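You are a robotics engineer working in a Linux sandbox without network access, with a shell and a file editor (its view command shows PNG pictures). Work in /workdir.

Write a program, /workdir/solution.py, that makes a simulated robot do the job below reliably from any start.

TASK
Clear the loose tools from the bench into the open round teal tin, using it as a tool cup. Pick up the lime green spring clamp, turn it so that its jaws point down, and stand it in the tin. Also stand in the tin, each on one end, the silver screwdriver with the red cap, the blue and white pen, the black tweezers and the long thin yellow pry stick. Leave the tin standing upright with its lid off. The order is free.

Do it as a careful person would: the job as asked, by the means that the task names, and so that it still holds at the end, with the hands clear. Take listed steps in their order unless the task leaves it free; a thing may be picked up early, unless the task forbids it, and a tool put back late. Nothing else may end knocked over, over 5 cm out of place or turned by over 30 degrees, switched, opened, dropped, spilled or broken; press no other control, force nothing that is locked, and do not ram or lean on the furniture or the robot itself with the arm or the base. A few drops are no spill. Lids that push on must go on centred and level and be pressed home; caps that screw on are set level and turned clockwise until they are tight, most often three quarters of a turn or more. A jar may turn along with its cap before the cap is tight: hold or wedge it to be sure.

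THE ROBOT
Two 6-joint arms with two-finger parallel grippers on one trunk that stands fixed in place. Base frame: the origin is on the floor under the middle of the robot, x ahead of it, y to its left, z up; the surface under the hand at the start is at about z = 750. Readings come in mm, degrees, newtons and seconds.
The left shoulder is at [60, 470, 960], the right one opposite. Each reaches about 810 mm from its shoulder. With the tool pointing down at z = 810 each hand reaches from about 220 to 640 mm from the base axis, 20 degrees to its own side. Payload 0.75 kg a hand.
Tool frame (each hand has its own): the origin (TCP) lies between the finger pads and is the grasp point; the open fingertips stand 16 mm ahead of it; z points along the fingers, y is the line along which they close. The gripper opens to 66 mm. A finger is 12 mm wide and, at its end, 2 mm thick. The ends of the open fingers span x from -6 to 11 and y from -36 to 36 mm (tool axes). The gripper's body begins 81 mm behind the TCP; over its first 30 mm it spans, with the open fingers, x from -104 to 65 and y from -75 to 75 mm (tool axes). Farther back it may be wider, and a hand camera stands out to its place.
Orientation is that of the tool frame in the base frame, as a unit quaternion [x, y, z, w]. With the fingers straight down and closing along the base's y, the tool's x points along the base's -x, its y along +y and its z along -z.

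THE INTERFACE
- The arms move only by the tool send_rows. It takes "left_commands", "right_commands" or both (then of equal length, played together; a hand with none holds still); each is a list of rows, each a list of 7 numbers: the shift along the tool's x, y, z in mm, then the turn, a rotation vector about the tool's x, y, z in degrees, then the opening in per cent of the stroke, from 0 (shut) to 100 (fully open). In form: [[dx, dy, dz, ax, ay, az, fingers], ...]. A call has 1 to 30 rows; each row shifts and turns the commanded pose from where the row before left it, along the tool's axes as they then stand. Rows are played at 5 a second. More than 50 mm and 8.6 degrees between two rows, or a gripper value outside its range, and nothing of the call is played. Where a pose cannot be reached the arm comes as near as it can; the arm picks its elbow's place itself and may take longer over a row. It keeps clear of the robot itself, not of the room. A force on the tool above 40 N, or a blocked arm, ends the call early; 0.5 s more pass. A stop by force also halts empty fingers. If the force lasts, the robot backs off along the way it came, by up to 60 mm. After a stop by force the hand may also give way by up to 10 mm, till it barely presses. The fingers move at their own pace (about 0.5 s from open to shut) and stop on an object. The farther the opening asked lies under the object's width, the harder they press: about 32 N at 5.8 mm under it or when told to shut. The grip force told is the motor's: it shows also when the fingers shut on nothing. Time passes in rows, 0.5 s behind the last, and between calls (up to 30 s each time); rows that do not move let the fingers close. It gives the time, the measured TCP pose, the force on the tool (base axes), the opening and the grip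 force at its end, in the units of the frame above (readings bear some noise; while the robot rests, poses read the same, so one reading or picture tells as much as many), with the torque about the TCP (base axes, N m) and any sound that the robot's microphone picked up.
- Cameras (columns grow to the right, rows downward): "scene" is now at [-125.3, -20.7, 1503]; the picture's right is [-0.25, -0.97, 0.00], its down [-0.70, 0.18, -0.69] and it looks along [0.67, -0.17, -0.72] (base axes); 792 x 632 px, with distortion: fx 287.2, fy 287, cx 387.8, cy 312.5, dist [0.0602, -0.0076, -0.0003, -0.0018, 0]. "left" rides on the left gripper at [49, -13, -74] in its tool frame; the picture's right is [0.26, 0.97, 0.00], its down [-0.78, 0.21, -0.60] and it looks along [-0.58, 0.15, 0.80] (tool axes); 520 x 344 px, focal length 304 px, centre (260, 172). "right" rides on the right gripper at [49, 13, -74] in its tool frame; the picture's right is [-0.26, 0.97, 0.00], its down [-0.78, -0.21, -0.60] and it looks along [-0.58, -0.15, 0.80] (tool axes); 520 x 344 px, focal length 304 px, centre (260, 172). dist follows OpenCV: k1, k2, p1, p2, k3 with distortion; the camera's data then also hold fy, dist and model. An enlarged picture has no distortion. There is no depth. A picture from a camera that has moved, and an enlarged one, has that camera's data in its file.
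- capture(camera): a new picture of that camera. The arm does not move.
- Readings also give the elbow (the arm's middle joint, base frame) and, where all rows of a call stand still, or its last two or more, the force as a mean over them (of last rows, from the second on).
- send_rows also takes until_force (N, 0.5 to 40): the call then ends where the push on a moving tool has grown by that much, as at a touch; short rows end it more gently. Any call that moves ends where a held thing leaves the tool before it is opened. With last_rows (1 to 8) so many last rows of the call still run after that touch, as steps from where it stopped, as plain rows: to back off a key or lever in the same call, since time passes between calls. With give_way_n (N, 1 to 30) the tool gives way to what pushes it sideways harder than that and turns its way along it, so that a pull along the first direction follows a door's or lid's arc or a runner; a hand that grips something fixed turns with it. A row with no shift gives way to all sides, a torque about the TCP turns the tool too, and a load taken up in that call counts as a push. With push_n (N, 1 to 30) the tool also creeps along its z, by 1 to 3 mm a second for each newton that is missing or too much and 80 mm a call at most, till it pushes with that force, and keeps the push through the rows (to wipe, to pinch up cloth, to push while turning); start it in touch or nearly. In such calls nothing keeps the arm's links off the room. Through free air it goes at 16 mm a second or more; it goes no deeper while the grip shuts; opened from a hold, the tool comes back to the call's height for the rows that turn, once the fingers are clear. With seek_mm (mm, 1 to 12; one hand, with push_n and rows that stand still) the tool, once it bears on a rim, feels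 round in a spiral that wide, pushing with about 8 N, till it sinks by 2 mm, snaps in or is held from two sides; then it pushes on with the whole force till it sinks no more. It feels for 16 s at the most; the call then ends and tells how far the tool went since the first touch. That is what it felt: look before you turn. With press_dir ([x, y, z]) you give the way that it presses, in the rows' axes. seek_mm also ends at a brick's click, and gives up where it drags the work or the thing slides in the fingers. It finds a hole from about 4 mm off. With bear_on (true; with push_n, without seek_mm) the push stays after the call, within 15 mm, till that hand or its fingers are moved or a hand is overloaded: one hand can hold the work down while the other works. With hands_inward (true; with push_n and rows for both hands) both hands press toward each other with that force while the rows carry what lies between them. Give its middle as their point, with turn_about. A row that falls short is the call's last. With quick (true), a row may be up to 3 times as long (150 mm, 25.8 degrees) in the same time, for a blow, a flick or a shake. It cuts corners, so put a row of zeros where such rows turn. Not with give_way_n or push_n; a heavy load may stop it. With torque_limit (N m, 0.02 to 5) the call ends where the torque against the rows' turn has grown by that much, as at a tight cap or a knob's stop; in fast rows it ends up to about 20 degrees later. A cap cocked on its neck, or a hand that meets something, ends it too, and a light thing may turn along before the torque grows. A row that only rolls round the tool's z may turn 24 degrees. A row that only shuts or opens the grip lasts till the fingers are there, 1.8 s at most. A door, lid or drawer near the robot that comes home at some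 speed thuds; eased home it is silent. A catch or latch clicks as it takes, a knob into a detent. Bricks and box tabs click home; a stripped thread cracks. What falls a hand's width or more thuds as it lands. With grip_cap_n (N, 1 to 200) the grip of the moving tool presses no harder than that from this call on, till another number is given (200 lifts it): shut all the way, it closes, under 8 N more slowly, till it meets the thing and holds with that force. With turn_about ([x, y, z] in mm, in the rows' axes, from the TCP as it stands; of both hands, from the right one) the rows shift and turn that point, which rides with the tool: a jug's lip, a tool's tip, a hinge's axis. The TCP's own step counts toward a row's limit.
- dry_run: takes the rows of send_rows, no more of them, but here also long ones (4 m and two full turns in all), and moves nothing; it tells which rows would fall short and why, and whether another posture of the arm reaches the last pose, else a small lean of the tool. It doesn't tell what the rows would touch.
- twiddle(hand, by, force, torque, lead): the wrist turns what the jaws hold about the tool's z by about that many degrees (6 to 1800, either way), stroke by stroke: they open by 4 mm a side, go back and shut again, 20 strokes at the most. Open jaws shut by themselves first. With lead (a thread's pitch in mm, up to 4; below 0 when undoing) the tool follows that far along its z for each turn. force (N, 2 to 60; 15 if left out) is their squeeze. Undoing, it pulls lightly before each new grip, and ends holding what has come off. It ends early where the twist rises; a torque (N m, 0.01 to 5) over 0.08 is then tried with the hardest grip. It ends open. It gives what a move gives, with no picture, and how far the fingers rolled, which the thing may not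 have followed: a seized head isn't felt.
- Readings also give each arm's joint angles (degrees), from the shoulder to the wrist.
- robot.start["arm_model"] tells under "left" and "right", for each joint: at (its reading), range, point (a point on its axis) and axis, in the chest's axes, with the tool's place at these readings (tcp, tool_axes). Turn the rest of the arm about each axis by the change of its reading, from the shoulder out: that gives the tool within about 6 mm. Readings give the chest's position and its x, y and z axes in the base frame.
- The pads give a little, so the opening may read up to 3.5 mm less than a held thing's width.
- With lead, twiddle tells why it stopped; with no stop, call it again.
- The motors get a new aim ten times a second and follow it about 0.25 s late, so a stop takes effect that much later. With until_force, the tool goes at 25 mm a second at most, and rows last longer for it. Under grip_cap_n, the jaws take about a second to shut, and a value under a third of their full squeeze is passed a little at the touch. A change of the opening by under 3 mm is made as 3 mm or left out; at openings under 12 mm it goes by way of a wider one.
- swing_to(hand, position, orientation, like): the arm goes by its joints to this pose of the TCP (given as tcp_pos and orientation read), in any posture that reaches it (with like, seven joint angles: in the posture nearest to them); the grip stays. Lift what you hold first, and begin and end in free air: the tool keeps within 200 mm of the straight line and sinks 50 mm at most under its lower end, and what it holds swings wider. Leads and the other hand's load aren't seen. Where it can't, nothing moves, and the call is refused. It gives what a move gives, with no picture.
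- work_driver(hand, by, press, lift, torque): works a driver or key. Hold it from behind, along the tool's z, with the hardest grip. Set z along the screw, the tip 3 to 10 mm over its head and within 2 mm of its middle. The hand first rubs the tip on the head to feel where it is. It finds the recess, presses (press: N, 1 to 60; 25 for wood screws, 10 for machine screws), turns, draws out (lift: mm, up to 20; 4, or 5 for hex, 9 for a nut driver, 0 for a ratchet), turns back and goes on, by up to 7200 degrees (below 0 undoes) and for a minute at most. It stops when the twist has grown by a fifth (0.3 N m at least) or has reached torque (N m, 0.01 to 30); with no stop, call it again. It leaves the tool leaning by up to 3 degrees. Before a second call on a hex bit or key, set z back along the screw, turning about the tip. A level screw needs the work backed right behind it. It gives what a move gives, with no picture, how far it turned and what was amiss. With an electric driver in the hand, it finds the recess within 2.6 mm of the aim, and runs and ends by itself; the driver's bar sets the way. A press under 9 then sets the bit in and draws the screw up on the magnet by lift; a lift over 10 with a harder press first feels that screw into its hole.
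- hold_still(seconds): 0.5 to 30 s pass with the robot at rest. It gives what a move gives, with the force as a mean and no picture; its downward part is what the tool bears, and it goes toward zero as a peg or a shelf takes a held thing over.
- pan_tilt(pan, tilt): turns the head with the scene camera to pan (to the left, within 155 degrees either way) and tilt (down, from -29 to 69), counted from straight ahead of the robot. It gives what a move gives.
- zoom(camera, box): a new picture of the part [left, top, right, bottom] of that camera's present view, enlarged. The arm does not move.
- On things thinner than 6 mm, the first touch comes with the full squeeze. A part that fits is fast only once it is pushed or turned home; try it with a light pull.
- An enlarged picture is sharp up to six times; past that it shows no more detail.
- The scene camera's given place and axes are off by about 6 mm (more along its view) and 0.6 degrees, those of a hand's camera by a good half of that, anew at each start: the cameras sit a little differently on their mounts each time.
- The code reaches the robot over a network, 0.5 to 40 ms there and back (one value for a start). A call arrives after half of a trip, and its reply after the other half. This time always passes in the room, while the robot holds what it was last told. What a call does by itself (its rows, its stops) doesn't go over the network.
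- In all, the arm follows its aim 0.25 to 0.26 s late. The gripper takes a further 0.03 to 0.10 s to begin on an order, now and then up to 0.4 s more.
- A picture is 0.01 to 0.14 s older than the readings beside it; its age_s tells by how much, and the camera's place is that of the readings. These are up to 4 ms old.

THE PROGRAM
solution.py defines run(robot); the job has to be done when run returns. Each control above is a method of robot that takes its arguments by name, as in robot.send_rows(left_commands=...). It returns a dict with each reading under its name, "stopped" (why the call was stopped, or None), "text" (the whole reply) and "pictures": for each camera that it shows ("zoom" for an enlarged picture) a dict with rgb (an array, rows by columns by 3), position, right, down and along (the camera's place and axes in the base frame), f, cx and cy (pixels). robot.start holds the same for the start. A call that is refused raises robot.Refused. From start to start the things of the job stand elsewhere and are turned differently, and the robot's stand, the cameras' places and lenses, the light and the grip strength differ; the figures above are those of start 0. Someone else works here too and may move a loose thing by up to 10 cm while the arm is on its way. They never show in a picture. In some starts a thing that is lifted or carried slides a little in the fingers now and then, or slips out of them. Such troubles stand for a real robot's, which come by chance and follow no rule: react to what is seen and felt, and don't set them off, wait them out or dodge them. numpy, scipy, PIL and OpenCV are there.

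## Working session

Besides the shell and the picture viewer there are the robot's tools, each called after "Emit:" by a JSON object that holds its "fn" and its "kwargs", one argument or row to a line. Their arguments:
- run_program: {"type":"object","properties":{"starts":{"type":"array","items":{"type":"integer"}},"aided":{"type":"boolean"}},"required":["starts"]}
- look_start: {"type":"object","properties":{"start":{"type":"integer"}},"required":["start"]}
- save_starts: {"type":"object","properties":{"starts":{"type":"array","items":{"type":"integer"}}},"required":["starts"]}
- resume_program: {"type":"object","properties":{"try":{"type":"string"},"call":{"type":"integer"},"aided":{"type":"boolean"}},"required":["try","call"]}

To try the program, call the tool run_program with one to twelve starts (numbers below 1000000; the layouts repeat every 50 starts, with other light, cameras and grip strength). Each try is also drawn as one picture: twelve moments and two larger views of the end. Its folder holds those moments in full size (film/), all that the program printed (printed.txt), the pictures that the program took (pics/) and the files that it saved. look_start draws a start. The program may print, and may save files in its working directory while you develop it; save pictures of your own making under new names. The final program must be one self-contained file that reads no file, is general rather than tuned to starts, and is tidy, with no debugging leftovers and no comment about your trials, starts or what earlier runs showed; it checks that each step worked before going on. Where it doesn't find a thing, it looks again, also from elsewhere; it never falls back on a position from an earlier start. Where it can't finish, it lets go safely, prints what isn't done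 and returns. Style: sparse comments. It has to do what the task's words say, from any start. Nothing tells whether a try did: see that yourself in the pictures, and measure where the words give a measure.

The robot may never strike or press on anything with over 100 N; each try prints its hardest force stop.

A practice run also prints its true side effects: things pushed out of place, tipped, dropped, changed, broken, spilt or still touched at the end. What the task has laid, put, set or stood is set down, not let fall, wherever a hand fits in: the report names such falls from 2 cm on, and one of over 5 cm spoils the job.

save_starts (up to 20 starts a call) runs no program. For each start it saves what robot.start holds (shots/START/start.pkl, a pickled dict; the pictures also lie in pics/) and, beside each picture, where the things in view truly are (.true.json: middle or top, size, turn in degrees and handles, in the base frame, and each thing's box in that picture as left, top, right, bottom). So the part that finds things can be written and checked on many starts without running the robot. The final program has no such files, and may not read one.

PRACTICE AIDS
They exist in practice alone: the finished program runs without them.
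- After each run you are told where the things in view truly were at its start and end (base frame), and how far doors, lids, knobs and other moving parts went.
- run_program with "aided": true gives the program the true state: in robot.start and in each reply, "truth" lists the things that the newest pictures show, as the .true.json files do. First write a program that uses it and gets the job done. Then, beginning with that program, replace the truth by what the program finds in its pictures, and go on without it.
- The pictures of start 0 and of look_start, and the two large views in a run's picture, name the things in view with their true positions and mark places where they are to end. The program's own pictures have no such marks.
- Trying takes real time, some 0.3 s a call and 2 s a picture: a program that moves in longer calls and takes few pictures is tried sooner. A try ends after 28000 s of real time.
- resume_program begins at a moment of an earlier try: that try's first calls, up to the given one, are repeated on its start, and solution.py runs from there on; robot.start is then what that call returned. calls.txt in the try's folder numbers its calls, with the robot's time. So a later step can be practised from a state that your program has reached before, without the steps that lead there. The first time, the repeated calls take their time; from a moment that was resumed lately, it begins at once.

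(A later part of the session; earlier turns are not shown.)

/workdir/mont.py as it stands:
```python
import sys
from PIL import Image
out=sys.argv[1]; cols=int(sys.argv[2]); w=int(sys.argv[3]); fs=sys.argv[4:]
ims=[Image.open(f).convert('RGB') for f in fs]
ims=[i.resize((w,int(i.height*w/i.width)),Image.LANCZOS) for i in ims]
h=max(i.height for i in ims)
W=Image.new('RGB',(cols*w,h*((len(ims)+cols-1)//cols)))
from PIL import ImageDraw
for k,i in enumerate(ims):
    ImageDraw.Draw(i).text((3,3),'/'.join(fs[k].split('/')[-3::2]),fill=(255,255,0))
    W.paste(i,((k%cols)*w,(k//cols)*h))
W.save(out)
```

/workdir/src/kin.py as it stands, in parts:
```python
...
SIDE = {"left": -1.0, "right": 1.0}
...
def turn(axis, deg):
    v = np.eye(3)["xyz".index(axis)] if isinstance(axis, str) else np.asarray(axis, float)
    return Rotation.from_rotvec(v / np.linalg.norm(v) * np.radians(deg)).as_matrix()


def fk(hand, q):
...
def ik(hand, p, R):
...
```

```bash
cd /workdir; cut -c1-220 runs/004_start0/printed.txt | head -70; P=runs/004_start0/pics; ls $P; python3 mont.py v/a.png 2 792 $P/*zoom.png
```

```text
 right t 7.3 pos [ 332.1 -468.5  996. ] err [ 2.1  1.5 -4. ] [0.9 0.7 0.3] None [12.8, 0.9, 3.8] 66.0
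[  35.40457156   33.60026845  116.77047443  123.30836883   67.64725007
 -105.06222388]
 left t 18.4 pos [369.5  57.8 908.9] err [-0.5 -2.2  8.9] [-0.6 -0.9 -0.5] None [1.5, -0.9, 4.5] 66.0
[35.6, 32.7, 0.0, 116.4, 122.9, 67.6, -104.8] [0.232, 0.693, -0.633, 0.254]
[ 35.40457156  33.60026845 116.77047443 123.30836883  67.64725007
 164.93777612]
 left t 27.5 pos [370.7  59.  905.5] err [ 0.7 -1.   5.5] [-0.1 -1.3 -0. ] None [1.7, -0.1, 4.7] 66.0
[35.5, 33.0, 0.0, 116.5, 123.3, 67.3, 164.3] [0.656, 0.327, -0.262, 0.627]
[ 35.40457156  33.60026845 116.77047443 123.30836883  67.64725007
 164.93777612]
 left t 28.9 pos [370.6  59.1 905.3] err [ 0.6 -0.9  5.3] [-0.2 -0.8 -0. ] None [-0.9, -1.3, 4.0] 7.1
[35.5, 33.0, 0.0, 116.6, 123.2, 67.3, 164.8] [0.655, 0.33, -0.265, 0.626]
 left t 42.9 pos [478.6  83.4 883.5] err [ -1.4   3.4 -16.5] [1.2 1.3 0.3] None [4.5, -0.7, -7.9] 7.1
[0, 0, 0] left t 43.6 pos [478.8  83.4 883.9] err [ -1.2   3.4 -16.1] [1.2 1.2 0.1] None [2.9, -1.6, -7.1] 7.1
[0, 0, -2] left t 44.4 pos [479.   83.  884.9] err [ -1.    3.  -13.1] [1.1 1.  0.2] None [1.1, 0.4, -4.8] 7.1
[0, 0, -2] left t 45.1 pos [479.7  83.  886.3] err [-0.3  3.  -9.7] [0.9 0.7 0.3] None [2.6, -1.0, -3.3] 7.1
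[0, 0, -2] left t 45.8 pos [479.9  82.8 886.8] err [-0.1  2.8 -7.2] [0.8 0.6 0.2] None [-0.3, 0.9, -1.8] 7.1
[0, 0, -10] left t 46.5 pos [481.   81.2 889.7] err [1.  1.2 5.7] [-0.  -0.4  0.2] None [-4.0, 5.0, 6.2] 7.1
[0, 0, 2] left t 47.3 pos [481.1  81.1 889.6] err [1.1 1.1 3.6] [-0.  -0.4  0.2] None [-2.4, 1.5, 3.0] 7.1
[0, 0, 2] left t 48.0 pos [480.8  80.9 889.4] err [0.8 0.9 1.4] [-0.1 -0.5 -0. ] None [-2.9, 1.6, 0.3] 7.1
[0, 0, 2] left t 48.7 pos [480.7  81.1 888.7] err [ 0.7  1.1 -1.3] [ 0.2 -0.2  0.1] None [-1.5, 0.4, -2.5] 7.1
[0, 0, 2] left t 49.5 pos [480.5  81.2 888.4] err [ 0.5  1.2 -3.6] [ 0.2 -0.1  0.1] None [1.0, -1.1, -2.9] 7.1
[0, 0, 2] left t 50.2 pos [480.2  81.2 887.3] err [ 0.2  1.2 -6.7] [0.3 0.2 0.1] None [-0.5, 0.0, -4.6] 7.1
[0, 0, 10] left t 50.9 pos [478.5  82.4 887.2] err [ -1.5   2.4 -16.8] [1.  1.2 0. ] None [1.2, -1.0, -9.4] 7.1
[2, 0, 0] left t 51.6 pos [478.3  82.2 887.5] err [ -3.7   2.2 -16.5] [ 1.1  1.2 -0.1] None [-1.0, 0.4, -10.3] 7.1
[2, 0, 0] left t 52.4 pos [479.8  80.9 890.2] err [ -4.2   0.9 -13.8] [ 0.8  0.9 -0.1] None [-2.9, 1.4, -7.0] 7.1
[2, 0, 0] left t 53.1 pos [481.6  80.4 892.3] err [ -4.4   0.4 -11.7] [ 0.7  0.8 -0.2] None [-3.4, 1.7, -6.0] 7.1
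[10, 0, 0] left t 53.8 pos [493.3  79.4 904.1] err [-2.7 -0.6  0.1] [-0.  -0.1 -0.2] None [-8.4, 6.3, 0.5] 7.1
[-2, 0, 0] left t 54.6 pos [493.8  79.7 904.2] err [-0.2 -0.3  0.2] [-0.1  0.  -0. ] None [-2.3, 2.5, 0.3] 7.1
[-2, 0, 0] left t 55.3 pos [494.   79.5 904.5] err [ 2.  -0.5  0.5] [-0.2 -0.   0.1] None [3.7, -0.2, -0.6] 7.1
[-2, 0, 0] left t 56.0 pos [493.   79.5 903.1] err [ 3.  -0.5 -0.9] [-0.1  0.1  0.2] None [7.0, -3.5, -0.3] 7.1
[-2, 0, 0] left t 56.8 pos [489.6  80.  899.7] err [ 1.6 -0.  -4.3] [0.3 0.4 0.1] None [8.9, -5.6, -3.0] 7.1
[-10, 0, 0] left t 57.5 pos [479.7  81.8 890.4] err [  1.7   1.8 -13.6] [1.  1.1 0.2] None [12.1, -8.9, -8.0] 7.1
[0, 10, 0] left t 58.2 pos [477.2  88.3 890.7] err [ -0.8  -1.7 -13.3] [ 1.1  1.  -0. ] None [10.4, -10.8, -7.7] 7.1
[0, -3, 0] left t 59.0 pos [477.3  88.6 890.8] err [ -0.7   1.6 -13.2] [1.  1.  0.1] None [4.9, -1.6, -7.8] 7.1
[0, -3, 0] left t 59.7 pos [476.2  87.3 891.3] err [ -1.8   3.3 -12.7] [0.9 1.2 0.2] None [-0.1, 1.8, -8.1] 7.1
[0, -3, 0] left t 60.4 pos [477.3  84.4 893.8] err [ -0.7   3.4 -10.2] [0.6 0.9 0.2] None [-1.4, 4.3, -6.4] 7.1
 left t 75.5 pos [478.5 178.  904. ] err [-1.5 -2.   4. ] [-0.8 -0.2 -0.2] None [-13.4, 9.2, -1.8] 26.0
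 left t 77.2 pos [481.5 177.2 809.1] err [ 1.5 -2.8  9.1] [-0.9 -0.5 -0. ] None [2.1, -1.1, 5.7] 26.0
[0, 0, -3] left t 78.0 pos [481.6 177.4 806. ] err [ 1.6 -2.6  9. ] [-0.8 -0.5 -0. ] None [2.3, -1.4, 5.3] 26.0
[0, 0, -3] left t 78.7 pos [481.6 177.3 802.8] err [ 1.6 -2.7  8.8] [-0.8 -0.5 -0. ] None [2.1, -2.3, 5.9] 26.0
[0, 0, -3] left t 79.4 pos [481.6 177.4 800. ] err [ 1.6 -2.6  9. ] [-0.8 -0.5 -0. ] None [2.6, -1.8, 5.7] 26.0
[0, 0, -3] left t 80.2 pos [481.6 177.4 797.8] err [ 1.6 -2.6  9.8] [-0.8 -0.5 -0. ] None [1.8, -1.7, 5.9] 26.0
[0, 0, -3] left t 80.9 pos [481.8 177.4 794.6] err [ 1.8 -2.6  9.6] [-0.8 -0.5 -0. ] None [3.1, -1.4, 5.4] 26.0
[0, 0, -3] left t 81.6 pos [481.5 177.4 791.6] err [ 1.5 -2.6  9.6] [-0.8 -0.5 -0. ] None [2.6, -1.9, 5.5] 26.0
[0, 0, -3] left t 82.3 pos [481.7 177.6 788.7] err [ 1.7 -2.4  9.7] [-0.8 -0.5 -0. ] None [2.4, -2.1, 5.5] 26.0
[0, 0, -3] left t 83.1 pos [481.2 178.1 784.2] err [ 1.2 -1.9  8.2] [-0.7 -0.3 -0. ] None [-2.9, 1.0, 5.2] 26.0
[0, 0, -3] left t 83.8 pos [482.  177.4 782.5] err [ 2.  -2.6  9.5] [-0.8 -0.5 -0. ] None [2.3, -1.1, 6.0] 26.0
[0, 0, -3] left t 84.5 pos [481.9 177.4 779.2] err [ 1.9 -2.6  9.2] [-0.8 -0.5 -0. ] None [1.3, -0.7, 5.2] 26.0
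[0, 0, -3] left t 85.2 pos [481.1 178.6 774.9] err [ 1.1 -1.4  7.9] [-0.5 -0.2 -0. ] None [-3.5, 2.2, 4.9] 26.0
[0, 0, -3] left t 86.0 pos [481.4 178.3 771.8] err [ 1.4 -1.7  7.8] [-0.6 -0.2 -0. ] None [-4.6, 1.9, 4.6] 26.0
[0, 0, -3] left t 86.7 pos [481.9 177.9 769.6] err [ 1.9 -2.1  8.6] [-0.7 -0.5 -0. ] None [0.6, -1.2, 4.5] 26.0
[0, 0, -3] left t 87.5 pos [481.3 178.3 765.7] err [ 1.3 -1.7  7.7] [-0.5 -0.2 -0. ] None [-3.5, 1.5, 5.7] 26.0
[0, 0, -3] left t 88.3 pos [481.3 178.2 765.7] err [ 1.3 -1.8 10.7] [-0.5 -0.2 -0. ] None [-8.9, 5.4, 10.0] 26.2
[0, 0, -3] left t 89.0 pos [481.5 178.  765.6] err [ 1.5 -2.  13.6] [-0.6 -0.3  0.2] None [-10.8, 7.2, 14.4] 26.7
[0, 0, 0] left t 89.8 pos [482.8 179.7 765.8] err [ 2.8 -0.3 13.8] [-0.5 -0.5  0.5] stopped in row 1 (left hand): the force on the tool passed its limit at 40 N (the readings are from after the stop); the commanded pose 
[0, 0, 40] left t 90.9 pos [477.3 184.  789.8] err [-2.7  4.  -2.2] [0.9 1.3 0.5] None [-1.2, -0.2, -8.6] 26.5
[0, 0, -45] left t 92.1 pos [478.5 183.5 790.2] err [-1.5  3.5 43.2] [0.7 1.  0.3] stopped in row 3 (left hand): the force on the tool changed by as much as was asked; the commanded pose now lies on the row's line, as fa
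time_s: 92.1
left_tcp_pos: [478.5, 183.5, 790.2]
left_orientation: [-0.003, 1.0, 0.006, -0.009]
left_force: [-4.5, 3.6, -1.6]
left_moment: [-0.15, -0.39, -0.04]
left_grip_width: 26.5
left_finger_force: 0.1
left_joint angles: [34.4, 43.5, 0.0, 75.8, 0.0, 61.9, 34.8]
left_elbow: [266.0, 329.1, 1136.8]
right_tcp_pos: [330.3, -469.3, 998.3]
right_orientation: [-0.002, 1.0, 0.01, 0.0]
000_left.json
000_left.png
000_right.json
000_right.png
000_scene.json
000_scene.png
007_zoom.json
007_zoom.png
011_zoom.json
011_zoom.png
013_zoom.json
013_zoom.png
```

View /workdir/v/a.png

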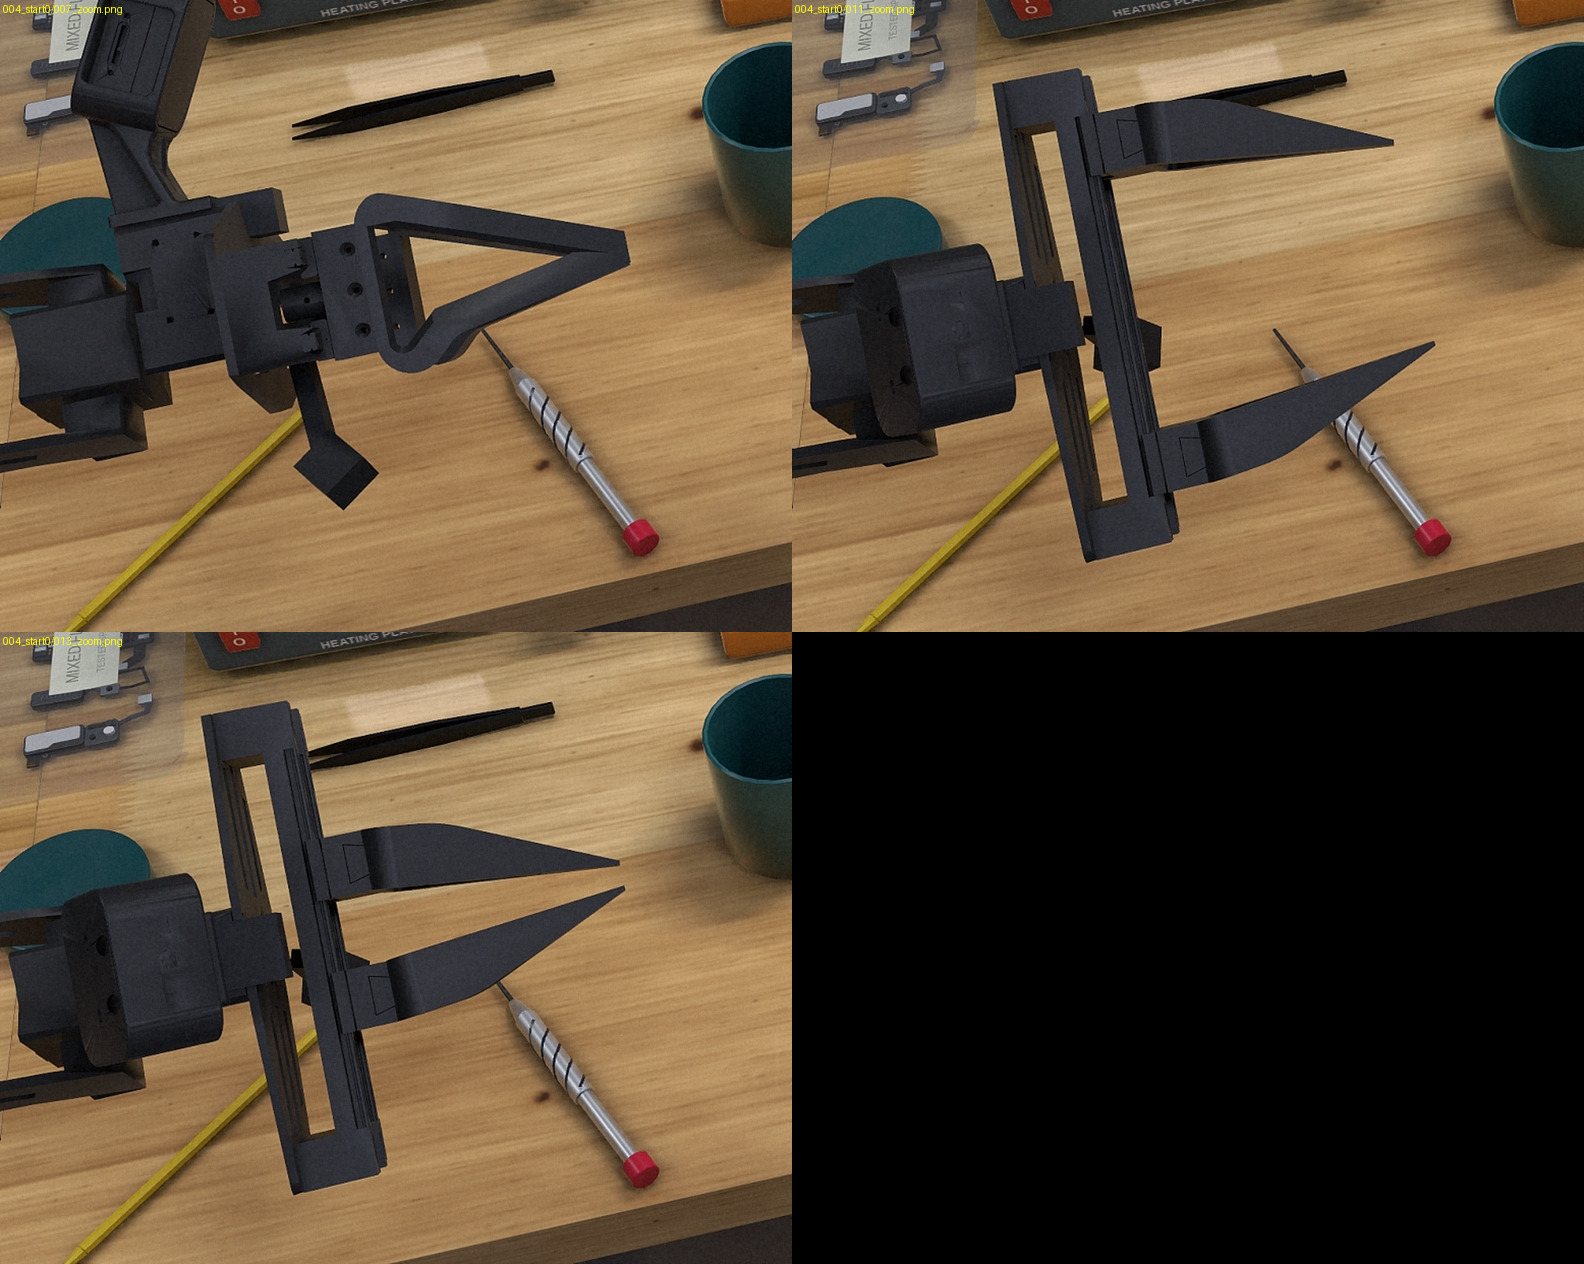

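```bash
cd /workdir; cat > src/t2.py <<'E'
import pickle
def run(robot):
    st=robot.start; sc=st['pictures']['scene']
    pose=lambda r,h:(np.array(r[h+'_tcp_pos']),Rotation.from_quat(r[h+'_orientation']).as_matrix())
    cmd={h:pose(st,h) for h in SIDE}
    log=[]
    def rows_for(h,poses,g):
        p0,R0=cmd[h]; rows=[]
        for p,R in poses:
            rows.append([*(R0.T@(p-p0)),*np.degrees(Rotation.from_matrix(R0.T@R).as_rotvec()),g]); p0,R0=p,R
        cmd[h]=(p0,R0); return rows
    def send(h,poses,g,tag='',**k):
        for i in range(0,len(poses),30):
            r=getattr(robot,'send_rows')(**{h+'_commands':rows_for(h,poses[i:i+30],g)},**k)
        q,Q=pose(r,h); p,R=cmd[h]
        qc=ik(h,p,R); qm=np.delete(r[h+'_joint angles'],2); qi=ik(h,q,Q)
        log.append((tag,h,qc,qm,qi,r[h+'_force'],r[h+'_moment']))
        print(tag,h,'t',r['time_s'],'pos',q,'err',np.round(q-p,1),'dq',np.round((qm+qi)/2-qc,2),r['stopped'],r[h+'_force'],r[h+'_grip_width'])
        return r
    def qmove(h,b,g=100,tag=''):
        a=ik(h,*cmd[h]); n=int(np.abs(b-a).sum()/7)+2
        return send(h,[fk(h,a+(b-a)*(i+1)/n) for i in range(n)],g,tag)
    def jmove(h,p,R,g=100,tag=''): return qmove(h,ik(h,np.array(p,float),R),g,tag)
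    def step(h,d,g=100,n=1,tag='',**k):
        p,R=cmd[h]; return send(h,[(p+np.array(d)*(i+1)/n,R) for i in range(n)],g,tag+str(d),**k)
    D=turn('y',180)
    for h in SIDE:
        s=SIDE[h]
        jmove(h,[330,-s*470,1000],D)
    for h in SIDE:
        s=SIDE[h]
        for p,R in [([330,-s*400,900],D),([540,-s*200,880],D),([480,-s*80,940],turn('z',s*70)@turn('y',115)),([400,-s*150,880],turn('z',s*140)@turn('y',160))]:
            q0=ik(h,np.array(p,float),R); print('POSE',q0.round(1))
            qmove(h,q0-np.array([3,3,3,3,3,3]),tag='pre')
            qmove(h,q0,tag='+')
            qmove(h,q0,tag='rest')
            qmove(h,q0+.3,tag='+.3')
            qmove(h,q0+np.array([3,3,3,3,3,3]),tag='+')
            qmove(h,q0,tag='-')
            qmove(h,q0-.3,tag='-.3')
            qmove(h,q0-.3,tag='rest')
        jmove(h,[330,-s*470,1000],D)
    pickle.dump(log,open('log.pkl','wb'))
    h='left'
    jmove('left',[500,420,900],D,40)
    jmove('left',[420,420,790],D,40)
    r=step('left',[0,0,0],40,n=15,push_n=2); print(r['text'][-600:])
    r=step('left',[0,0,0],40,n=3)
    r=step('left',[0,0,0],0,n=5,push_n=2); print(r['text'][-600:])
    r=step('left',[0,0,0],0,n=3)
    step('left',[0,0,60],40,n=3)
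E
cat src/kin.py src/t2.py > solution.py
```

```text
(no output)
```

Emit:
{"fn": "run_program", "kwargs": {
  "starts": [0,2],
  "aided": true
}}

```text
start 0: the program ran to its end; ended at 157 s after 80 calls; force stops 0; side effects: none; picture: runs/005_start0/film.png
truly, at the start (base frame, mm): lime spring clamp middle [387.0, -146.0, 755.0], turned -147.0 degrees; teal tin top [517.0, -12.0, 754.0], turned -152.0 degrees; red capped screwdriver middle [421.0, 94.0, 755.0], turned -155.0 degrees; blue pen middle [472.0, -287.0, 755.0], turned -130.0 degrees; black tweezers middle [604.0, 138.0, 754.0], turned 91.0 degrees; yellow pry stick middle [416.0, 229.0, 752.0], turned -47.0 degrees; clamp arm middle [378.0, -133.0, 755.0], turned to -0.0 degrees (shut 0.0, open 28.0); teal tin lid middle [550.0, 280.0, 755.0], turned -90.0 degrees; teal tin middle [517.0, -12.0, 781.0], turned -152.0 degrees; black tweezers leg middle [608.0, 138.0, 754.0], turned to -0.0 degrees (shut 0.0, open 4.0); heating plate switch middle [663.0, 210.0, 782.0], turned to -9.0 degrees (shut -9.0, open 9.0); heat dial middle [653.0, 64.0, 779.0], turned to 0.0 degrees (shut 0.0, open 180.0); shielded earpiece speaker middle [647.0, 280.0, 754.0], turned -88.0 degrees; clear mixed flex bag middle [673.0, 282.0, 754.0]; slim earpiece speaker middle [675.0, 281.0, 753.0], turned -91.0 degrees; glue brush middle [620.0, -162.0, 754.0], turned -90.0 degrees
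truly, at the end (base frame, mm): lime spring clamp middle [387.0, -146.0, 755.0], turned -147.0 degrees; teal tin top [517.0, -12.0, 754.0], turned -152.0 degrees; red capped screwdriver middle [421.0, 94.0, 755.0], turned -155.0 degrees; blue pen middle [472.0, -287.0, 755.0], turned -130.0 degrees; black tweezers middle [604.0, 138.0, 754.0], turned 91.0 degrees; yellow pry stick middle [416.0, 229.0, 752.0], turned -47.0 degrees; squeezed glue tube middle [498.0, 544.0, 757.0], turned -90.0 degrees; teal tin lid middle [550.0, 280.0, 755.0], turned -90.0 degrees; blue test board middle [623.0, 444.0, 757.0], turned -44.0 degrees; right white box middle [592.0, 582.0, 778.0], turned -93.0 degrees; shielded earpiece speaker middle [647.0, 280.0, 754.0], turned -88.0 degrees; removed phone display middle [624.0, 619.0, 807.0], turned -128.0 degrees; slim earpiece speaker middle [675.0, 281.0, 753.0], turned -91.0 degrees; white film scrap middle [521.0, 690.0, 763.0], turned -60.0 degrees; clear mixed flex bag middle [673.0, 282.0, 754.0]; large foam tray middle [521.0, 699.0, 761.0], turned -95.0 degrees
truly, parts that move: clamp arm turns from 0 (shut) to 28 (open) degrees: -0 at the start, -0 to -0 on the way, -0 at the end; black tweezers leg turns from 0 (shut) to 4 (open) degrees: -0 at the start, -0 to -0 on the way, -0 at the end; heating plate switch turns from -9 (shut) to 9 (open) degrees: -9 at the start, -9 to -9 on the way, -9 at the end; heat dial turns from 0 (shut) to 180 (open) degrees: 0 at the start, 0 to 0 on the way, 0 at the end; curing button slides from 0 (shut) to 2 (open) mm: -0 at the start, -0 to -0 on the way, -0 at the end; test button slides from 0 (shut) to 2 (open) mm: -0 at the start, -0 to -0 on the way, -0 at the end; cleaner lid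 turns from 0 (shut) to 105 (open) degrees: -0 at the start, -0 to -0 on the way, -0 at the end
err [ -4.9  -0.3 -13.8] dq [0.2  1.71 0.1  0.23 0.17 0.03] None [3.8, 3.9, -6.2] 66.0
rest right t 134.3 pos [ 400.1 -151.2  869.8] err [ -4.6  -0.2 -13.5] dq [ 0.18  1.7   0.1   0.26  0.15 -0.  ] None [5.0, 4.1, -6.2] 66.0
 right t 143.0 pos [ 333.  -467.7  996.2] err [ 3.   2.3 -3.8] dq [-0.38  1.21 -0.36  1.18 -0.21 -1.03] None [13.3, 0.4, 0.7] 66.0
 left t 146.3 pos [496.9 420.3 902.5] err [-3.1  0.3  2.5] dq [-0.3  -0.63  0.59  0.78  0.16 -0.96] None [-13.7, 2.3, -0.3] 26.0
 left t 148.7 pos [422.1 418.3 793.7] err [ 2.1 -1.7  3.7] dq [-0.17 -0.38 -0.34  0.98  0.3  -1.36] None [5.2, 0.2, 3.2] 26.0
[0, 0, 0] left t 152.2 pos [422.8 417.7 783.3] err [ 2.8 -2.3 -6.7] dq [-0.1   1.11  0.01  1.11 -1.87 -1.36] None [2.5, 0.0, 6.7] 26.0
: [7.8, 22.9, 0.0, 117.3, 1.1, 39.1, 6.6]
left_elbow: [229.8, 447.0, 1213.0]
right_tcp_pos: [331.5, -468.0, 996.1]
right_orientation: [-0.003, 1.0, 0.011, -0.006]
right_force: [7.6, -0.1, -1.4]
right_mean force: [9.27, 0.5, -0.8]
right_moment: [0.1, -0.26, 0.01]
right_grip_width: 66.0
right_finger_force: 0.0
right_joint angles: [-0.5, -14.5, 0.0, 118.0, 1.2, 77.4, -1.1]
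right_elbow: [42.0, -470.1, 1265.0]
left joints allow a turn about the tool's z of: [180.0, -160.0]
chest position: [0.0, 0.0, 959.9]
chest axes: [[1.0, 0.0, 0.0], [0.0, 1.0, 0.0], [0.0, 0.0, 1.0]]
head pan, tilt: [-14.2, 46.3]
[0, 0, 0] left t 153.3 pos [422.5 417.7 783.1] err [ 2.5 -2.3 -6.9] dq [-0.09  1.11  0.05  1.11 -1.9  -1.36] None [2.8, 0.7, 5.6] 26.0
[0, 0, 0] left t 155.0 pos [422.  417.8 779.4] err [  2.   -2.2 -10.6] dq [-0.1   1.6   0.19  1.11 -2.58 -0.88] None [-0.4, 1.7, 7.0] 0.0
 [7.8, 23.4, 0.0, 117.4, 1.1, 38.4, 7.0]
left_elbow: [232.0, 446.0, 1212.0]
right_tcp_pos: [331.3, -468.1, 996.2]
right_orientation: [-0.003, 1.0, 0.011, -0.006]
right_force: [7.4, 0.6, -2.0]
right_mean force: [7.92, 0.39, -1.01]
right_moment: [0.08, -0.17, 0.0]
right_grip_width: 66.0
right_finger_force: 0.0
right_joint angles: [-0.5, -14.6, 0.0, 118.0, 1.2, 77.4, -1.1]
right_elbow: [42.0, -470.1, 1265.0]
left joints allow a turn about the tool's z of: [180.0, -160.0]
chest position: [0.0, 0.0, 959.9]
chest axes: [[1.0, 0.0, 0.0], [0.0, 1.0, 0.0], [0.0, 0.0, 1.0]]
head pan, tilt: [-14.2, 46.3]
[0, 0, 0] left t 156.2 pos [421.8 417.7 779.2] err [  1.8  -2.3 -10.8] dq [-0.09  1.61  0.26  1.12 -2.61 -0.93] None [-0.3, 0.9, 5.8] 0.0
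[0, 0, 60] left t 157.3 pos [415.  418.2 825.1] err [ -5.   -1.8 -24.9] dq [-0.04  3.1   1.41  1.12 -3.33 -0.94] None [-0.5, -1.4, -9.2] 26.0

start 2: the program ran to its end; ended at 157 s after 79 calls; force stops 0; side effects: none; picture: runs/005_start2/film.png
truly, at the start (base frame, mm): lime spring clamp middle [543.0, -166.0, 755.0], turned 56.0 degrees; teal tin top [533.0, 45.0, 754.0], turned -128.0 degrees; red capped screwdriver middle [416.0, 32.0, 755.0], turned -27.0 degrees; blue pen middle [391.0, -76.0, 755.0], turned 63.0 degrees; black tweezers middle [406.0, 161.0, 754.0], turned 55.0 degrees; yellow pry stick middle [551.0, 170.0, 752.0], turned -84.0 degrees; black tweezers leg middle [410.0, 158.0, 754.0], turned to -0.0 degrees (shut 0.0, open 4.0); teal tin lid middle [550.0, 280.0, 755.0], turned -90.0 degrees; red capped screwdriver swivel middle [474.0, 3.0, 755.0], turned to -0.0 degrees (shut 0.0, open 360.0); teal tin middle [533.0, 45.0, 781.0], turned -128.0 degrees; heating plate switch middle [663.0, 210.0, 782.0], turned to -9.0 degrees (shut -9.0, open 9.0); clamp arm middle [556.0, -175.0, 755.0], turned to -0.0 degrees (shut 0.0, open 28.0); shielded earpiece speaker middle [647.0, 280.0, 754.0], turned -88.0 degrees; clear mixed flex bag middle [673.0, 282.0, 754.0]; slim earpiece speaker middle [675.0, 281.0, 753.0], turned -91.0 degrees; heat dial middle [653.0, 64.0, 779.0], turned to 0.0 degrees (shut 0.0, open 180.0)
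truly, at the end (base frame, mm): lime spring clamp middle [543.0, -166.0, 755.0], turned 56.0 degrees; teal tin top [533.0, 45.0, 754.0], turned -128.0 degrees; red capped screwdriver middle [416.0, 32.0, 755.0], turned -27.0 degrees; blue pen middle [391.0, -76.0, 755.0], turned 63.0 degrees; black tweezers middle [406.0, 161.0, 754.0], turned 55.0 degrees; yellow pry stick middle [551.0, 170.0, 752.0], turned -84.0 degrees; squeezed glue tube middle [498.0, 544.0, 757.0], turned -90.0 degrees; teal tin lid middle [550.0, 280.0, 755.0], turned -90.0 degrees; blue test board middle [623.0, 444.0, 757.0], turned -45.0 degrees; right white box middle [592.0, 581.0, 778.0], turned -93.0 degrees; black tweezers leg middle [410.0, 158.0, 754.0], turned to -0.0 degrees (shut 0.0, open 4.0); shielded earpiece speaker middle [647.0, 280.0, 754.0], turned -88.0 degrees; removed phone display middle [624.0, 619.0, 807.0], turned -128.0 degrees; white film scrap middle [521.0, 690.0, 763.0], turned -60.0 degrees; slim earpiece speaker middle [675.0, 281.0, 753.0], turned -91.0 degrees; clear mixed flex bag middle [673.0, 282.0, 754.0]
truly, parts that move: black tweezers leg turns from 0 (shut) to 4 (open) degrees: -0 at the start, -0 to -0 on the way, -0 at the end; red capped screwdriver swivel turns from 0 (shut) to 360 (open) degrees: -0 at the start, -0 to -0 on the way, -0 at the end; heating plate switch turns from -9 (shut) to 9 (open) degrees: -9 at the start, -9 to -9 on the way, -9 at the end; clamp arm turns from 0 (shut) to 28 (open) degrees: -0 at the start, -0 to -0 on the way, -0 at the end; heat dial turns from 0 (shut) to 180 (open) degrees: 0 at the start, 0 to 0 on the way, 0 at the end; curing button slides from 0 (shut) to 2 (open) mm: -0 at the start, -0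 to -0 on the way, -0 at the end; test button slides from 0 (shut) to 2 (open) mm: -0 at the start, -0 to -0 on the way, -0 at the end; cleaner start button slides from 0 (shut) to 2 (open) mm: -0 at the start, -0 to -0 on the way, -0 at the end
5.4  -0.8 -14.1] dq [ 0.17  1.9  -0.09  0.22  0.64 -0.04] None [-0.2, 0.1, -7.3] 66.0
rest right t 134.2 pos [ 399.7 -151.7  869.7] err [ -5.   -0.7 -13.6] dq [ 0.18  1.84 -0.13  0.17  0.65 -0.  ] None [0.2, 0.6, -7.4] 66.0
 right t 142.9 pos [ 332.  -468.4  997.1] err [ 2.   1.6 -2.9] dq [-0.55  0.94 -0.29  1.18 -0.06 -1.31] None [14.2, 1.1, 1.7] 66.0
 left t 146.2 pos [497.3 419.4 904. ] err [-2.7 -0.6  4. ] dq [-0.09 -0.72  0.39  0.5   0.3  -0.44] None [-14.3, 2.1, 0.4] 26.0
 left t 148.6 pos [424.  419.8 796.2] err [ 4.  -0.2  6.2] dq [-0.28 -0.67 -0.49  0.57  0.38 -0.79] None [3.8, 0.6, 4.3] 26.0
[0, 0, 0] left t 152.1 pos [424.  419.1 784.3] err [ 4.  -0.9 -5.7] dq [-0.12  1.01 -0.14  0.56 -1.86 -0.68] None [2.5, -0.4, 6.4] 26.0
8, 22.8, 0.0, 117.1, 0.6, 39.1, 7.2]
left_elbow: [230.1, 447.1, 1214.0]
right_tcp_pos: [330.2, -469.3, 996.7]
right_orientation: [-0.003, 1.0, 0.009, -0.006]
right_force: [8.1, 0.1, -1.1]
right_mean force: [9.31, 0.14, -0.41]
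right_moment: [0.06, -0.19, -0.01]
right_grip_width: 66.0
right_finger_force: 0.0
right_joint angles: [-0.7, -14.8, 0.0, 118.1, 1.2, 77.5, -1.4]
right_elbow: [41.0, -469.9, 1265.0]
left joints allow a turn about the tool's z of: [180.0, -160.0]
chest position: [-0.1, -0.2, 959.9]
chest axes: [[1.0, 0.0, 0.0], [0.0, 1.0, 0.0], [0.0, 0.0, 1.0]]
head pan, tilt: [-14.6, 42.3]
[0, 0, 0] left t 153.3 pos [423.7 419.1 784. ] err [ 3.7 -0.9 -6. ] dq [-0.11  1.01 -0.05  0.56 -1.9  -0.67] None [1.5, -0.6, 5.3] 26.0
[0, 0, 0] left t 155.0 pos [422.5 419.3 779.7] err [  2.5  -0.7 -10.3] dq [-0.13  1.71 -0.06  0.61 -2.1  -0.73] None [-2.7, 1.2, 6.1] 0.0
8, 23.5, 0.0, 117.2, 0.6, 38.9, 7.2]
left_elbow: [233.0, 446.0, 1211.1]
right_tcp_pos: [329.9, -469.4, 996.7]
right_orientation: [-0.003, 1.0, 0.009, -0.006]
right_force: [7.7, -0.4, -1.5]
right_mean force: [7.94, 0.28, -0.74]
right_moment: [0.08, -0.17, 0.03]
right_grip_width: 66.0
right_finger_force: 0.0
right_joint angles: [-0.7, -14.9, 0.0, 118.1, 1.1, 77.6, -1.4]
right_elbow: [41.0, -469.9, 1265.0]
left joints allow a turn about the tool's z of: [180.0, -160.0]
chest position: [-0.1, -0.2, 959.9]
chest axes: [[1.0, 0.0, 0.0], [0.0, 1.0, 0.0], [0.0, 0.0, 1.0]]
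head pan, tilt: [-14.6, 42.3]
[0, 0, 0] left t 156.2 pos [422.5 419.2 779.5] err [  2.5  -0.8 -10.5] dq [-0.13  1.72 -0.06  0.61 -2.17 -0.73] None [-1.8, 1.0, 6.7] 0.0
[0, 0, 60] left t 157.3 pos [413.8 420.2 824.5] err [ -6.2   0.2 -25.5] dq [-0.12  3.19  1.38  0.59 -3.04 -0.74] None [-0.2, 0.5, -9.4] 26.0
```

```bash
cd /workdir; for s in 0 2; do grep -E "^(POSE|\+ |- |rest|\+\.3|-\.3)" runs/005_start$s/printed.txt | sed -E 's/ t [0-9.]+ pos \[[^]]*\]//; s/None.*//' | head -$((s==0?64:32)); done
```

```text
POSE [ 14.5  -6.  129.3  -0.   56.7  14.5]
+ left err [4.5 0.2 5.4] dq [-0.61 -0.73 -0.38  0.52 -0.41 -1.23] 
rest left err [4.  0.1 5. ] dq [-0.55 -0.71 -0.3   0.59 -0.39 -1.23] 
+.3 left err [ 4.8 -0.6  5.5] dq [-0.56 -0.78 -0.4   0.73 -0.42 -0.88] 
+ left err [5.4 0.2 5.3] dq [-0.54 -0.95 -0.35  0.26 -0.44 -0.96] 
- left err [-5.3 -0.4 -5.7] dq [-0.09  0.89  0.33  0.75  0.49 -0.45] 
-.3 left err [-4.2 -1.  -6.6] dq [-0.2   0.89  0.47  0.98 -0.1  -0.54] 
rest left err [-3.9 -1.  -6.4] dq [-0.21  0.9   0.44  0.98 -0.07 -0.55] 
POSE [29.4 45.1 54.4 -0.  80.5 29.4]
+ left err [3.1 0.7 9.2] dq [-0.26 -0.85 -0.12  0.1  -0.24 -0.48] 
rest left err [2.2 0.4 8.5] dq [-0.23 -0.88  0.04  0.18 -0.28 -0.46] 
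+.3 left err [ 2.1 -1.   7.3] dq [-0.05 -0.61 -0.26  0.13 -0.12 -0.39] 
+ left err [3.7 0.1 7.7] dq [-0.18 -0.71 -0.26 -0.06 -0.13 -0.43] 
- left err [ -6.9   0.3 -19.5] dq [ 0.14  1.79  0.52  0.52  0.28 -0.23] 
-.3 left err [ -5.4   1.  -19.5] dq [ 0.03  1.84  0.41  0.48  0.2  -0.25] 
rest left err [ -5.    1.1 -18.9] dq [ 0.02  1.82  0.34  0.46  0.19 -0.25] 
POSE [  31.5   25.1  102.3   99.5   34.9 -120. ]
+ left err [ 2.  -0.4  9. ] dq [ 0.05 -0.73 -0.46 -0.49 -0.43  0.18] 
rest left err [ 1.2 -0.4  8.5] dq [ 0.04 -0.72 -0.34 -0.3  -0.23  0.17] 
+.3 left err [1.8 0.  9.3] dq [-0.07 -0.72 -0.35 -0.16 -0.01  0.06] 
+ left err [ 3.4 -0.3  8.4] dq [-0.11 -0.71 -0.59 -0.78 -0.47  0.12] 
- left err [ -4.9  -0.4 -18. ] dq [0.17 1.67 0.39 0.07 0.44 0.21] 
-.3 left err [ -4.6  -1.2 -17.4] dq [ 0.28  1.59  0.25 -0.21  0.17  0.33] 
rest left err [ -4.2  -1.4 -16.8] dq [ 0.27  1.6   0.23 -0.1   0.2   0.29] 
POSE [  35.1   30.7   82.8   20.2   72.9 -112. ]
+ left err [ 4.5 -0.7  8.4] dq [-0.05 -0.92 -0.33 -0.41 -0.44  0.  ] 
rest left err [ 3.8 -0.9  8. ] dq [-0.04 -0.82 -0.3  -0.36 -0.35  0.01] 
+.3 left err [ 3.7 -0.3  7.6] dq [-0.17 -1.    0.05 -0.   -0.56 -0.21] 
+ left err [ 6.  -0.7  6.2] dq [-0.31 -0.62 -0.48 -0.25 -0.37 -0.49] 
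- left err [ -5.9   1.2 -14.5] dq [0.27 1.87 0.04 0.05 0.53 0.13] 
-.3 left err [ -5.2   1.1 -14.1] dq [0.15 1.68 0.3  0.28 0.2  0.07] 
rest left err [ -4.2   1.6 -13.2] dq [0.14 1.49 0.28 0.02 0.06 0.07] 
POSE [ 14.5  -6.  129.3  -0.   56.7  14.5]
+ right err [3.9 1.4 5.1] dq [-0.24 -0.65 -0.38  0.58 -0.38 -0.7 ] 
rest right err [2.8 1.8 4.8] dq [-0.24 -0.66 -0.34  0.78 -0.22 -0.8 ] 
+.3 right err [3.6 1.8 5.1] dq [-0.42 -0.72 -0.31  0.98 -0.31 -1.11] 
+ right err [4.6 2.1 4.9] dq [-0.25 -0.69 -0.46  0.61 -0.26 -0.99] 
- right err [-6.5  1.9 -6.8] dq [-0.05  0.99  0.51  1.24  0.33 -0.54] 
-.3 right err [-5.3  1.3 -7.2] dq [-0.1   1.08  0.49  1.03  0.13 -0.85] 
rest right err [-4.9  1.3 -6.9] dq [-0.14  1.06  0.43  1.08  0.09 -0.86] 
POSE [29.4 45.1 54.4 -0.  80.5 29.4]
+ right err [2.9 1.5 7.9] dq [-0.25 -0.56 -0.4   0.61 -0.26 -0.45] 
rest right err [2.1 1.9 6.5] dq [-0.16 -0.43 -0.37  0.62 -0.2  -0.42] 
+.3 right err [1.4 1.5 6.8] dq [-0.14 -0.54 -0.25  0.57 -0.08 -0.31] 
+ right err [1.5 0.5 5.8] dq [-0.07 -0.75  0.22  0.15 -0.36 -0.55] 
- right err [ -7.   -0.3 -21.8] dq [ 0.05  2.11  0.43  0.78  0.23 -0.01] 
-.3 right err [ -5.9   0.3 -20.8] dq [0.14 2.1  0.18 0.52 0.26 0.18] 
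rest right err [ -5.3   0.6 -20.4] dq [ 0.14  2.18 -0.06  0.52  0.37  0.17] 
POSE [  31.5   25.1  102.3   99.5   34.9 -120. ]
+ right err [ 2.4 -0.1 10.4] dq [-0.16 -0.73 -0.51 -0.52  0.13  0.31] 
rest right err [ 2.  -0.1 10. ] dq [-0.15 -0.73 -0.45 -0.39  0.14  0.26] 
+.3 right err [ 1.9 -0.3  9.7] dq [-0.06 -0.82 -0.17  0.29 -0.12 -0.12] 
+ right err [ 2.6 -0.7  9.7] dq [-0.27 -0.87 -0.32 -0.56  0.14  0.1 ] 
- right err [ -5.8  -0.4 -17.7] dq [ 0.06  1.51  0.68  0.13  0.72 -0.12] 
-.3 right err [ -5.   -0.6 -18.2] dq [-0.02  1.66  0.63  0.32  0.83 -0.2 ] 
rest right err [ -4.5  -0.7 -17.6] dq [-0.06  1.61  0.52  0.23  0.88 -0.14] 
POSE [  35.1   30.7   82.8   20.2   72.9 -112. ]
+ right err [5.2 0.4 7.8] dq [-0.26 -0.58 -0.68 -0.11  0.   -0.65] 
rest right err [4.7 0.3 7.4] dq [-0.23 -0.54 -0.59 -0.14 -0.01 -0.57] 
+.3 right err [2.5 0.9 6.5] dq [-0.12 -0.48 -0.52  0.01  0.26 -0.42] 
+ right err [4.9 1.8 7.7] dq [-0.19 -0.62 -0.7  -0.14  0.05 -0.33] 
- right err [ -5.   -1.6 -14.2] dq [-0.03  1.87  0.06  0.5   0.56 -0.01] 
-.3 right err [ -4.9  -0.3 -13.8] dq [0.2  1.71 0.1  0.23 0.17 0.03] 
rest right err [ -4.6  -0.2 -13.5] dq [ 0.18  1.7   0.1   0.26  0.15 -0.  ] 
POSE [ 14.5  -6.  129.3  -0.   56.7  14.5]
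+ left err [1.9 0.9 6.4] dq [-0.42 -1.35  0.1   0.22 -0.3  -0.59] 
rest left err [1.4 0.8 5.3] dq [-0.42 -1.26  0.13  0.3  -0.3  -0.49] 
+.3 left err [ 2.5 -0.3  5.4] dq [-0.36 -1.03 -0.08  0.51 -0.31 -0.78] 
+ left err [ 4.6 -1.6  4.6] dq [-0.14 -0.87 -0.25  0.29 -0.58 -0.53] 
- left err [-4.9 -2.3 -6. ] dq [0.26 0.97 0.33 0.78 0.25 0.02] 
-.3 left err [-4.7 -1.2 -5.5] dq [ 0.15  0.71  0.48  0.53  0.11 -0.13] 
rest left err [-4.3 -1.3 -5.2] dq [ 0.16  0.7   0.42  0.52  0.09 -0.11] 
POSE [29.4 45.1 54.4 -0.  80.5 29.4]
+ left err [3.7 1.8 7.9] dq [-0.34 -0.85  0.1  -0.03 -0.49 -0.5 ] 
rest left err [2.6 1.8 6.5] dq [-0.32 -0.83  0.29  0.03 -0.48 -0.47] 
+.3 left err [2.1 1.3 6.1] dq [-0.15 -0.66  0.1  -0.22 -0.24 -0.37] 
+ left err [ 5.1 -0.8  8.3] dq [-0.16 -0.24 -1.23 -0.16  0.46 -0.34] 
- left err [ -6.8   2.1 -21.9] dq [0.06 2.05 0.55 0.25 0.3  0.26] 
-.3 left err [ -5.3   2.  -21.6] dq [ 0.05  2.05  0.41  0.08  0.19 -0.19] 
rest left err [ -4.7   2.4 -20.8] dq [ 0.03  2.02  0.33  0.    0.2  -0.26] 
POSE [  31.5   25.1  102.3   99.5   34.9 -120. ]
+ left err [4.  1.4 9.2] dq [-0.32 -0.62 -0.56 -0.46 -0.14  0.03] 
rest left err [3.5 1.3 8.7] dq [-0.35 -0.54 -0.59 -0.61  0.09  0.28] 
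+.3 left err [1.9 0.9 8.4] dq [-0.07 -0.81 -0.12 -0.1  -0.26 -0.16] 
+ left err [3.  0.7 7.9] dq [-0.14 -0.78 -0.16 -0.04 -0.33 -0.24] 
- left err [ -2.7   1.4 -18.8] dq [-0.06  1.78  0.18 -0.64  0.34  0.83] 
-.3 left err [ -2.8   0.7 -19.6] dq [ 0.05  1.86  0.24 -0.14  0.11 -0.02] 
rest left err [ -2.5   0.4 -19. ] dq [ 0.06  1.81  0.18 -0.24  0.09  0.09] 
POSE [  35.1   30.7   82.8   20.2   72.9 -112. ]
+ left err [ 2.3 -0.7  6.6] dq [ 0.07 -0.96  0.18 -0.38 -0.73 -0.05] 
rest left err [ 1.7 -0.8  5.9] dq [ 0.14 -0.92  0.25 -0.37 -0.67  0.01] 
+.3 left err [ 3.7 -0.3  6.7] dq [-0.16 -0.78 -0.11 -0.09 -0.39 -0.23] 
+ left err [ 6.1 -2.7  8.4] dq [-0.14 -0.53 -1.01 -0.19  0.12 -0.13] 
- left err [ -4.7   1.8 -14. ] dq [0.13 1.79 0.04 0.05 0.49 0.49] 
-.3 left err [ -4.1   2.4 -14.7] dq [0.05 1.79 0.15 0.   0.3  0.28] 
rest left err [ -3.8   2.4 -14.3] dq [ 0.06  1.77  0.06 -0.11  0.31  0.24] 
```

```bash
cd /workdir; cat > src/kin.py <<'E'
import cv2
import numpy as np
from scipy import ndimage
from scipy.optimize import least_squares
from scipy.spatial.transform import Rotation

# Lengths are in mm and angles in degrees, in the base frame unless noted.
BENCH = 750.0
UP = np.array([0.0, 0.0, 1.0])
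TIN_RADIUS, TIN_FLOOR, TIN_RIM = 30.0, BENCH + 4, BENCH + 62

SIDE = {"left": -1.0, "right": 1.0}
SHOULDER = {"left": np.array([60.0, 470.0, 960.0]), "right": np.array([60.0, -470.0, 960.0])}
UPPER_ARM, FOREARM, HAND, CRANK = 305.94, 300.0, 200.0, 11.31
JOINT_LOW = np.array([-60.0, -60.0, 24.0, -165.0, 14.0, -170.0])
JOINT_HIGH = np.array([110.0, 66.0, 160.0, 165.0, 120.0, 170.0])
FINGERTIP = np.array([2.5, 0.0, 16.0])


# ---------------------------------------------------------------- geometry

def unit(v):
    v = np.asarray(v, float)
    return v / np.linalg.norm(v, axis=-1, keepdims=True)


def heading(deg):
    a = np.radians(deg)
    return np.stack([np.cos(a), np.sin(a), np.zeros_like(a)], -1)


def bearing(v):
    return np.degrees(np.arctan2(v[..., 1], v[..., 0]))


def wrap(deg):
    return (deg + 180) % 360 - 180


def turn(axis, deg):
    """Rotation matrices about a coordinate axis; deg may be an array."""
    a = np.radians(np.asarray(deg, float))
    i = "xyz".index(axis)
    j, k = (i + 1) % 3, (i + 2) % 3
    R = np.zeros(a.shape + (3, 3))
    R[..., i, i] = 1
    R[..., j, j] = R[..., k, k] = np.cos(a)
    R[..., k, j] = np.sin(a)
    R[..., j, k] = -np.sin(a)
    return R


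def spin(rotvec_deg):
    return Rotation.from_rotvec(np.radians(rotvec_deg)).as_matrix()


def spin_of(R):
    return np.degrees(Rotation.from_matrix(R).as_rotvec())


def aligning(a, b):
    """The shortest rotation that takes direction a to direction b."""
    a, b = unit(a), unit(b)
    axis = np.cross(a, b)
    sine = np.linalg.norm(axis)
    return spin(axis / max(sine, 1e-9) * np.degrees(np.arctan2(sine, a @ b)))


def arm_frames(hand, q):
    """Elbow, wrist, TCP and tool orientation at the joint angles q."""
    q, s = np.asarray(q, float), SIDE[hand]
    yaw = turn("z", s * q[..., 0])
    fore = yaw @ turn("y", q[..., 1] + q[..., 2])
    R = fore @ turn("z", s * q[..., 3]) @ turn("y", q[..., 4]) @ turn("z", s * q[..., 5])
    elbow = SHOULDER[hand] + UPPER_ARM * (yaw @ turn("y", q[..., 1] + CRANK))[..., 2]
    wrist = elbow + FOREARM * fore[..., 2]
    return elbow, wrist, wrist + HAND * R[..., 2], R


def fk(hand, q):
    return arm_frames(hand, q)[2:]


def ik(hand, p, R):
    """Elbow-up joint angles; a pose out of reach gives a stretched arm, which in_range rejects."""
    s = SIDE[hand]
    w = p - HAND * R[..., 2] - SHOULDER[hand]
    far = np.linalg.norm(w, axis=-1)
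    d = np.clip(far, 50, UPPER_ARM + FOREARM - 1e-3)
    az = bearing(w)
    lift = np.degrees(np.arccos(w[..., 2] / far) - np.arccos((UPPER_ARM**2 + d * d - FOREARM**2) / (2 * UPPER_ARM * d)))
    bend = np.degrees(np.arccos((d * d - UPPER_ARM**2 - FOREARM**2) / (2 * UPPER_ARM * FOREARM)))
    M = np.swapaxes(turn("z", az) @ turn("y", lift + bend), -1, -2) @ R
    roll = np.degrees(np.arctan2(M[..., 1, 2], M[..., 0, 2]))
    pitch = np.degrees(np.arccos(np.clip(M[..., 2, 2], -1, 1)))
    twist = np.degrees(np.arctan2(M[..., 2, 1], -M[..., 2, 0]))
    return np.stack([s * az, lift - CRANK, bend + CRANK, s * roll, pitch, s * twist], -1)


def in_range(q, margin=0.0):
    return np.all((q >= JOINT_LOW + margin) & (q <= JOINT_HIGH - margin), axis=-1)


def hand_points(opening):
    """Points on the outline of the fingers and of the gripper's body, in the tool frame."""
    h = opening / 2
    fingers = [(x, s * (h + y), z) for s in (-1, 1)
               for low, high, thick, z in ((-4, 9, 2, 16), (-9, 11, 8, 2), (-14, 13, 14, -12), (-22, 20, 27, -38), (-30, 31, 31, -60))
               for x in (low, high) for y in (0, thick)]
    body = [(x * w, y, z) for y, w in ((-75, 22), (-38, 30), (0, 32), (38, 30), (75, 22)) for x in (-1, 1) for z in (-81, -111)]
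    body += [(68, y, -97) for y in (-10, 10)] + [(52, 0, -83)]
    body += [(x, y, z) for x, z in ((-104, -97), (-112, -120), (-64, -110), (-75, -138)) for y in (-22, 22)]
    body += [(x, y, z) for x in (-30, 30) for y in (-35, 35) for z in (-150, -200)] + [(0, 0, -235)]
    return np.array(fingers, float), np.array(body, float)
E
cat > plat.py <<'E'
import pickle,numpy as np,json
p=json.load(open('runs/003_start0/pics/001_zoom.json'))
def back(u,v,z):
    d=np.array(p['along'])+np.array(p['right'])*(u-p['cx'])/p['f']+np.array(p['down'])*(v-p['cy'])/p['f']
    return (np.array(p['position'])+d*(z-p['position'][2])/d[2]).round(0)
for z in (833,800): print('platform',back(100,620,z),back(790,445,z))
print('table edge',back(10,490,750),back(780,318,750))
E
python3 plat.py
cat > ortho.py <<'E'
import json,numpy as np,cv2,sys
def ortho(f,z=755,res=0.5,x=(300,700),y=(-400,450)):
    p=json.load(open(f.replace('.png','.json'))); im=cv2.imread(f)
    X,Y=np.meshgrid(np.arange(x[1],x[0],-res),np.arange(y[1],y[0],-res),indexing='ij')
    d=np.stack([X,Y,np.full_like(X,z)],-1)-p['position']
    u=p['cx']+p['f']*(d@p['right'])/(d@p['along']); v=p['cy']+p['f']*(d@p['down'])/(d@p['along'])
    return cv2.remap(im,u.astype('f4'),v.astype('f4'),cv2.INTER_CUBIC)
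if __name__=='__main__':
    a=ortho('runs/003_start0/pics/003_zoom.png',760,0.2,(320,440),(-200,-80))
    b=ortho('runs/004_start0/pics/011_zoom.png',755,0.2,(340,500),(30,150))
    c=ortho('runs/004_start0/pics/007_zoom.png',754,0.2,(570,650),(60,210))
    W=np.zeros((1000,1400,3),np.uint8); W[:600,:600]=a; W[:800,800:]=b; W[600:,:750]=c
    for i in range(0,1400,50): W[:,i]=W[:,i]*0.7
    for i in range(0,1000,50): W[i]=W[i]*0.7
    cv2.imwrite('v/a.png',W)
E
python3 ortho.py
```

```text
platform [172. 267. 833.] [ 178. -268.  833.]
platform [187. 281. 800.] [ 193. -280.  800.]
table edge [346. 395. 750.] [ 352. -345.  750.]
```

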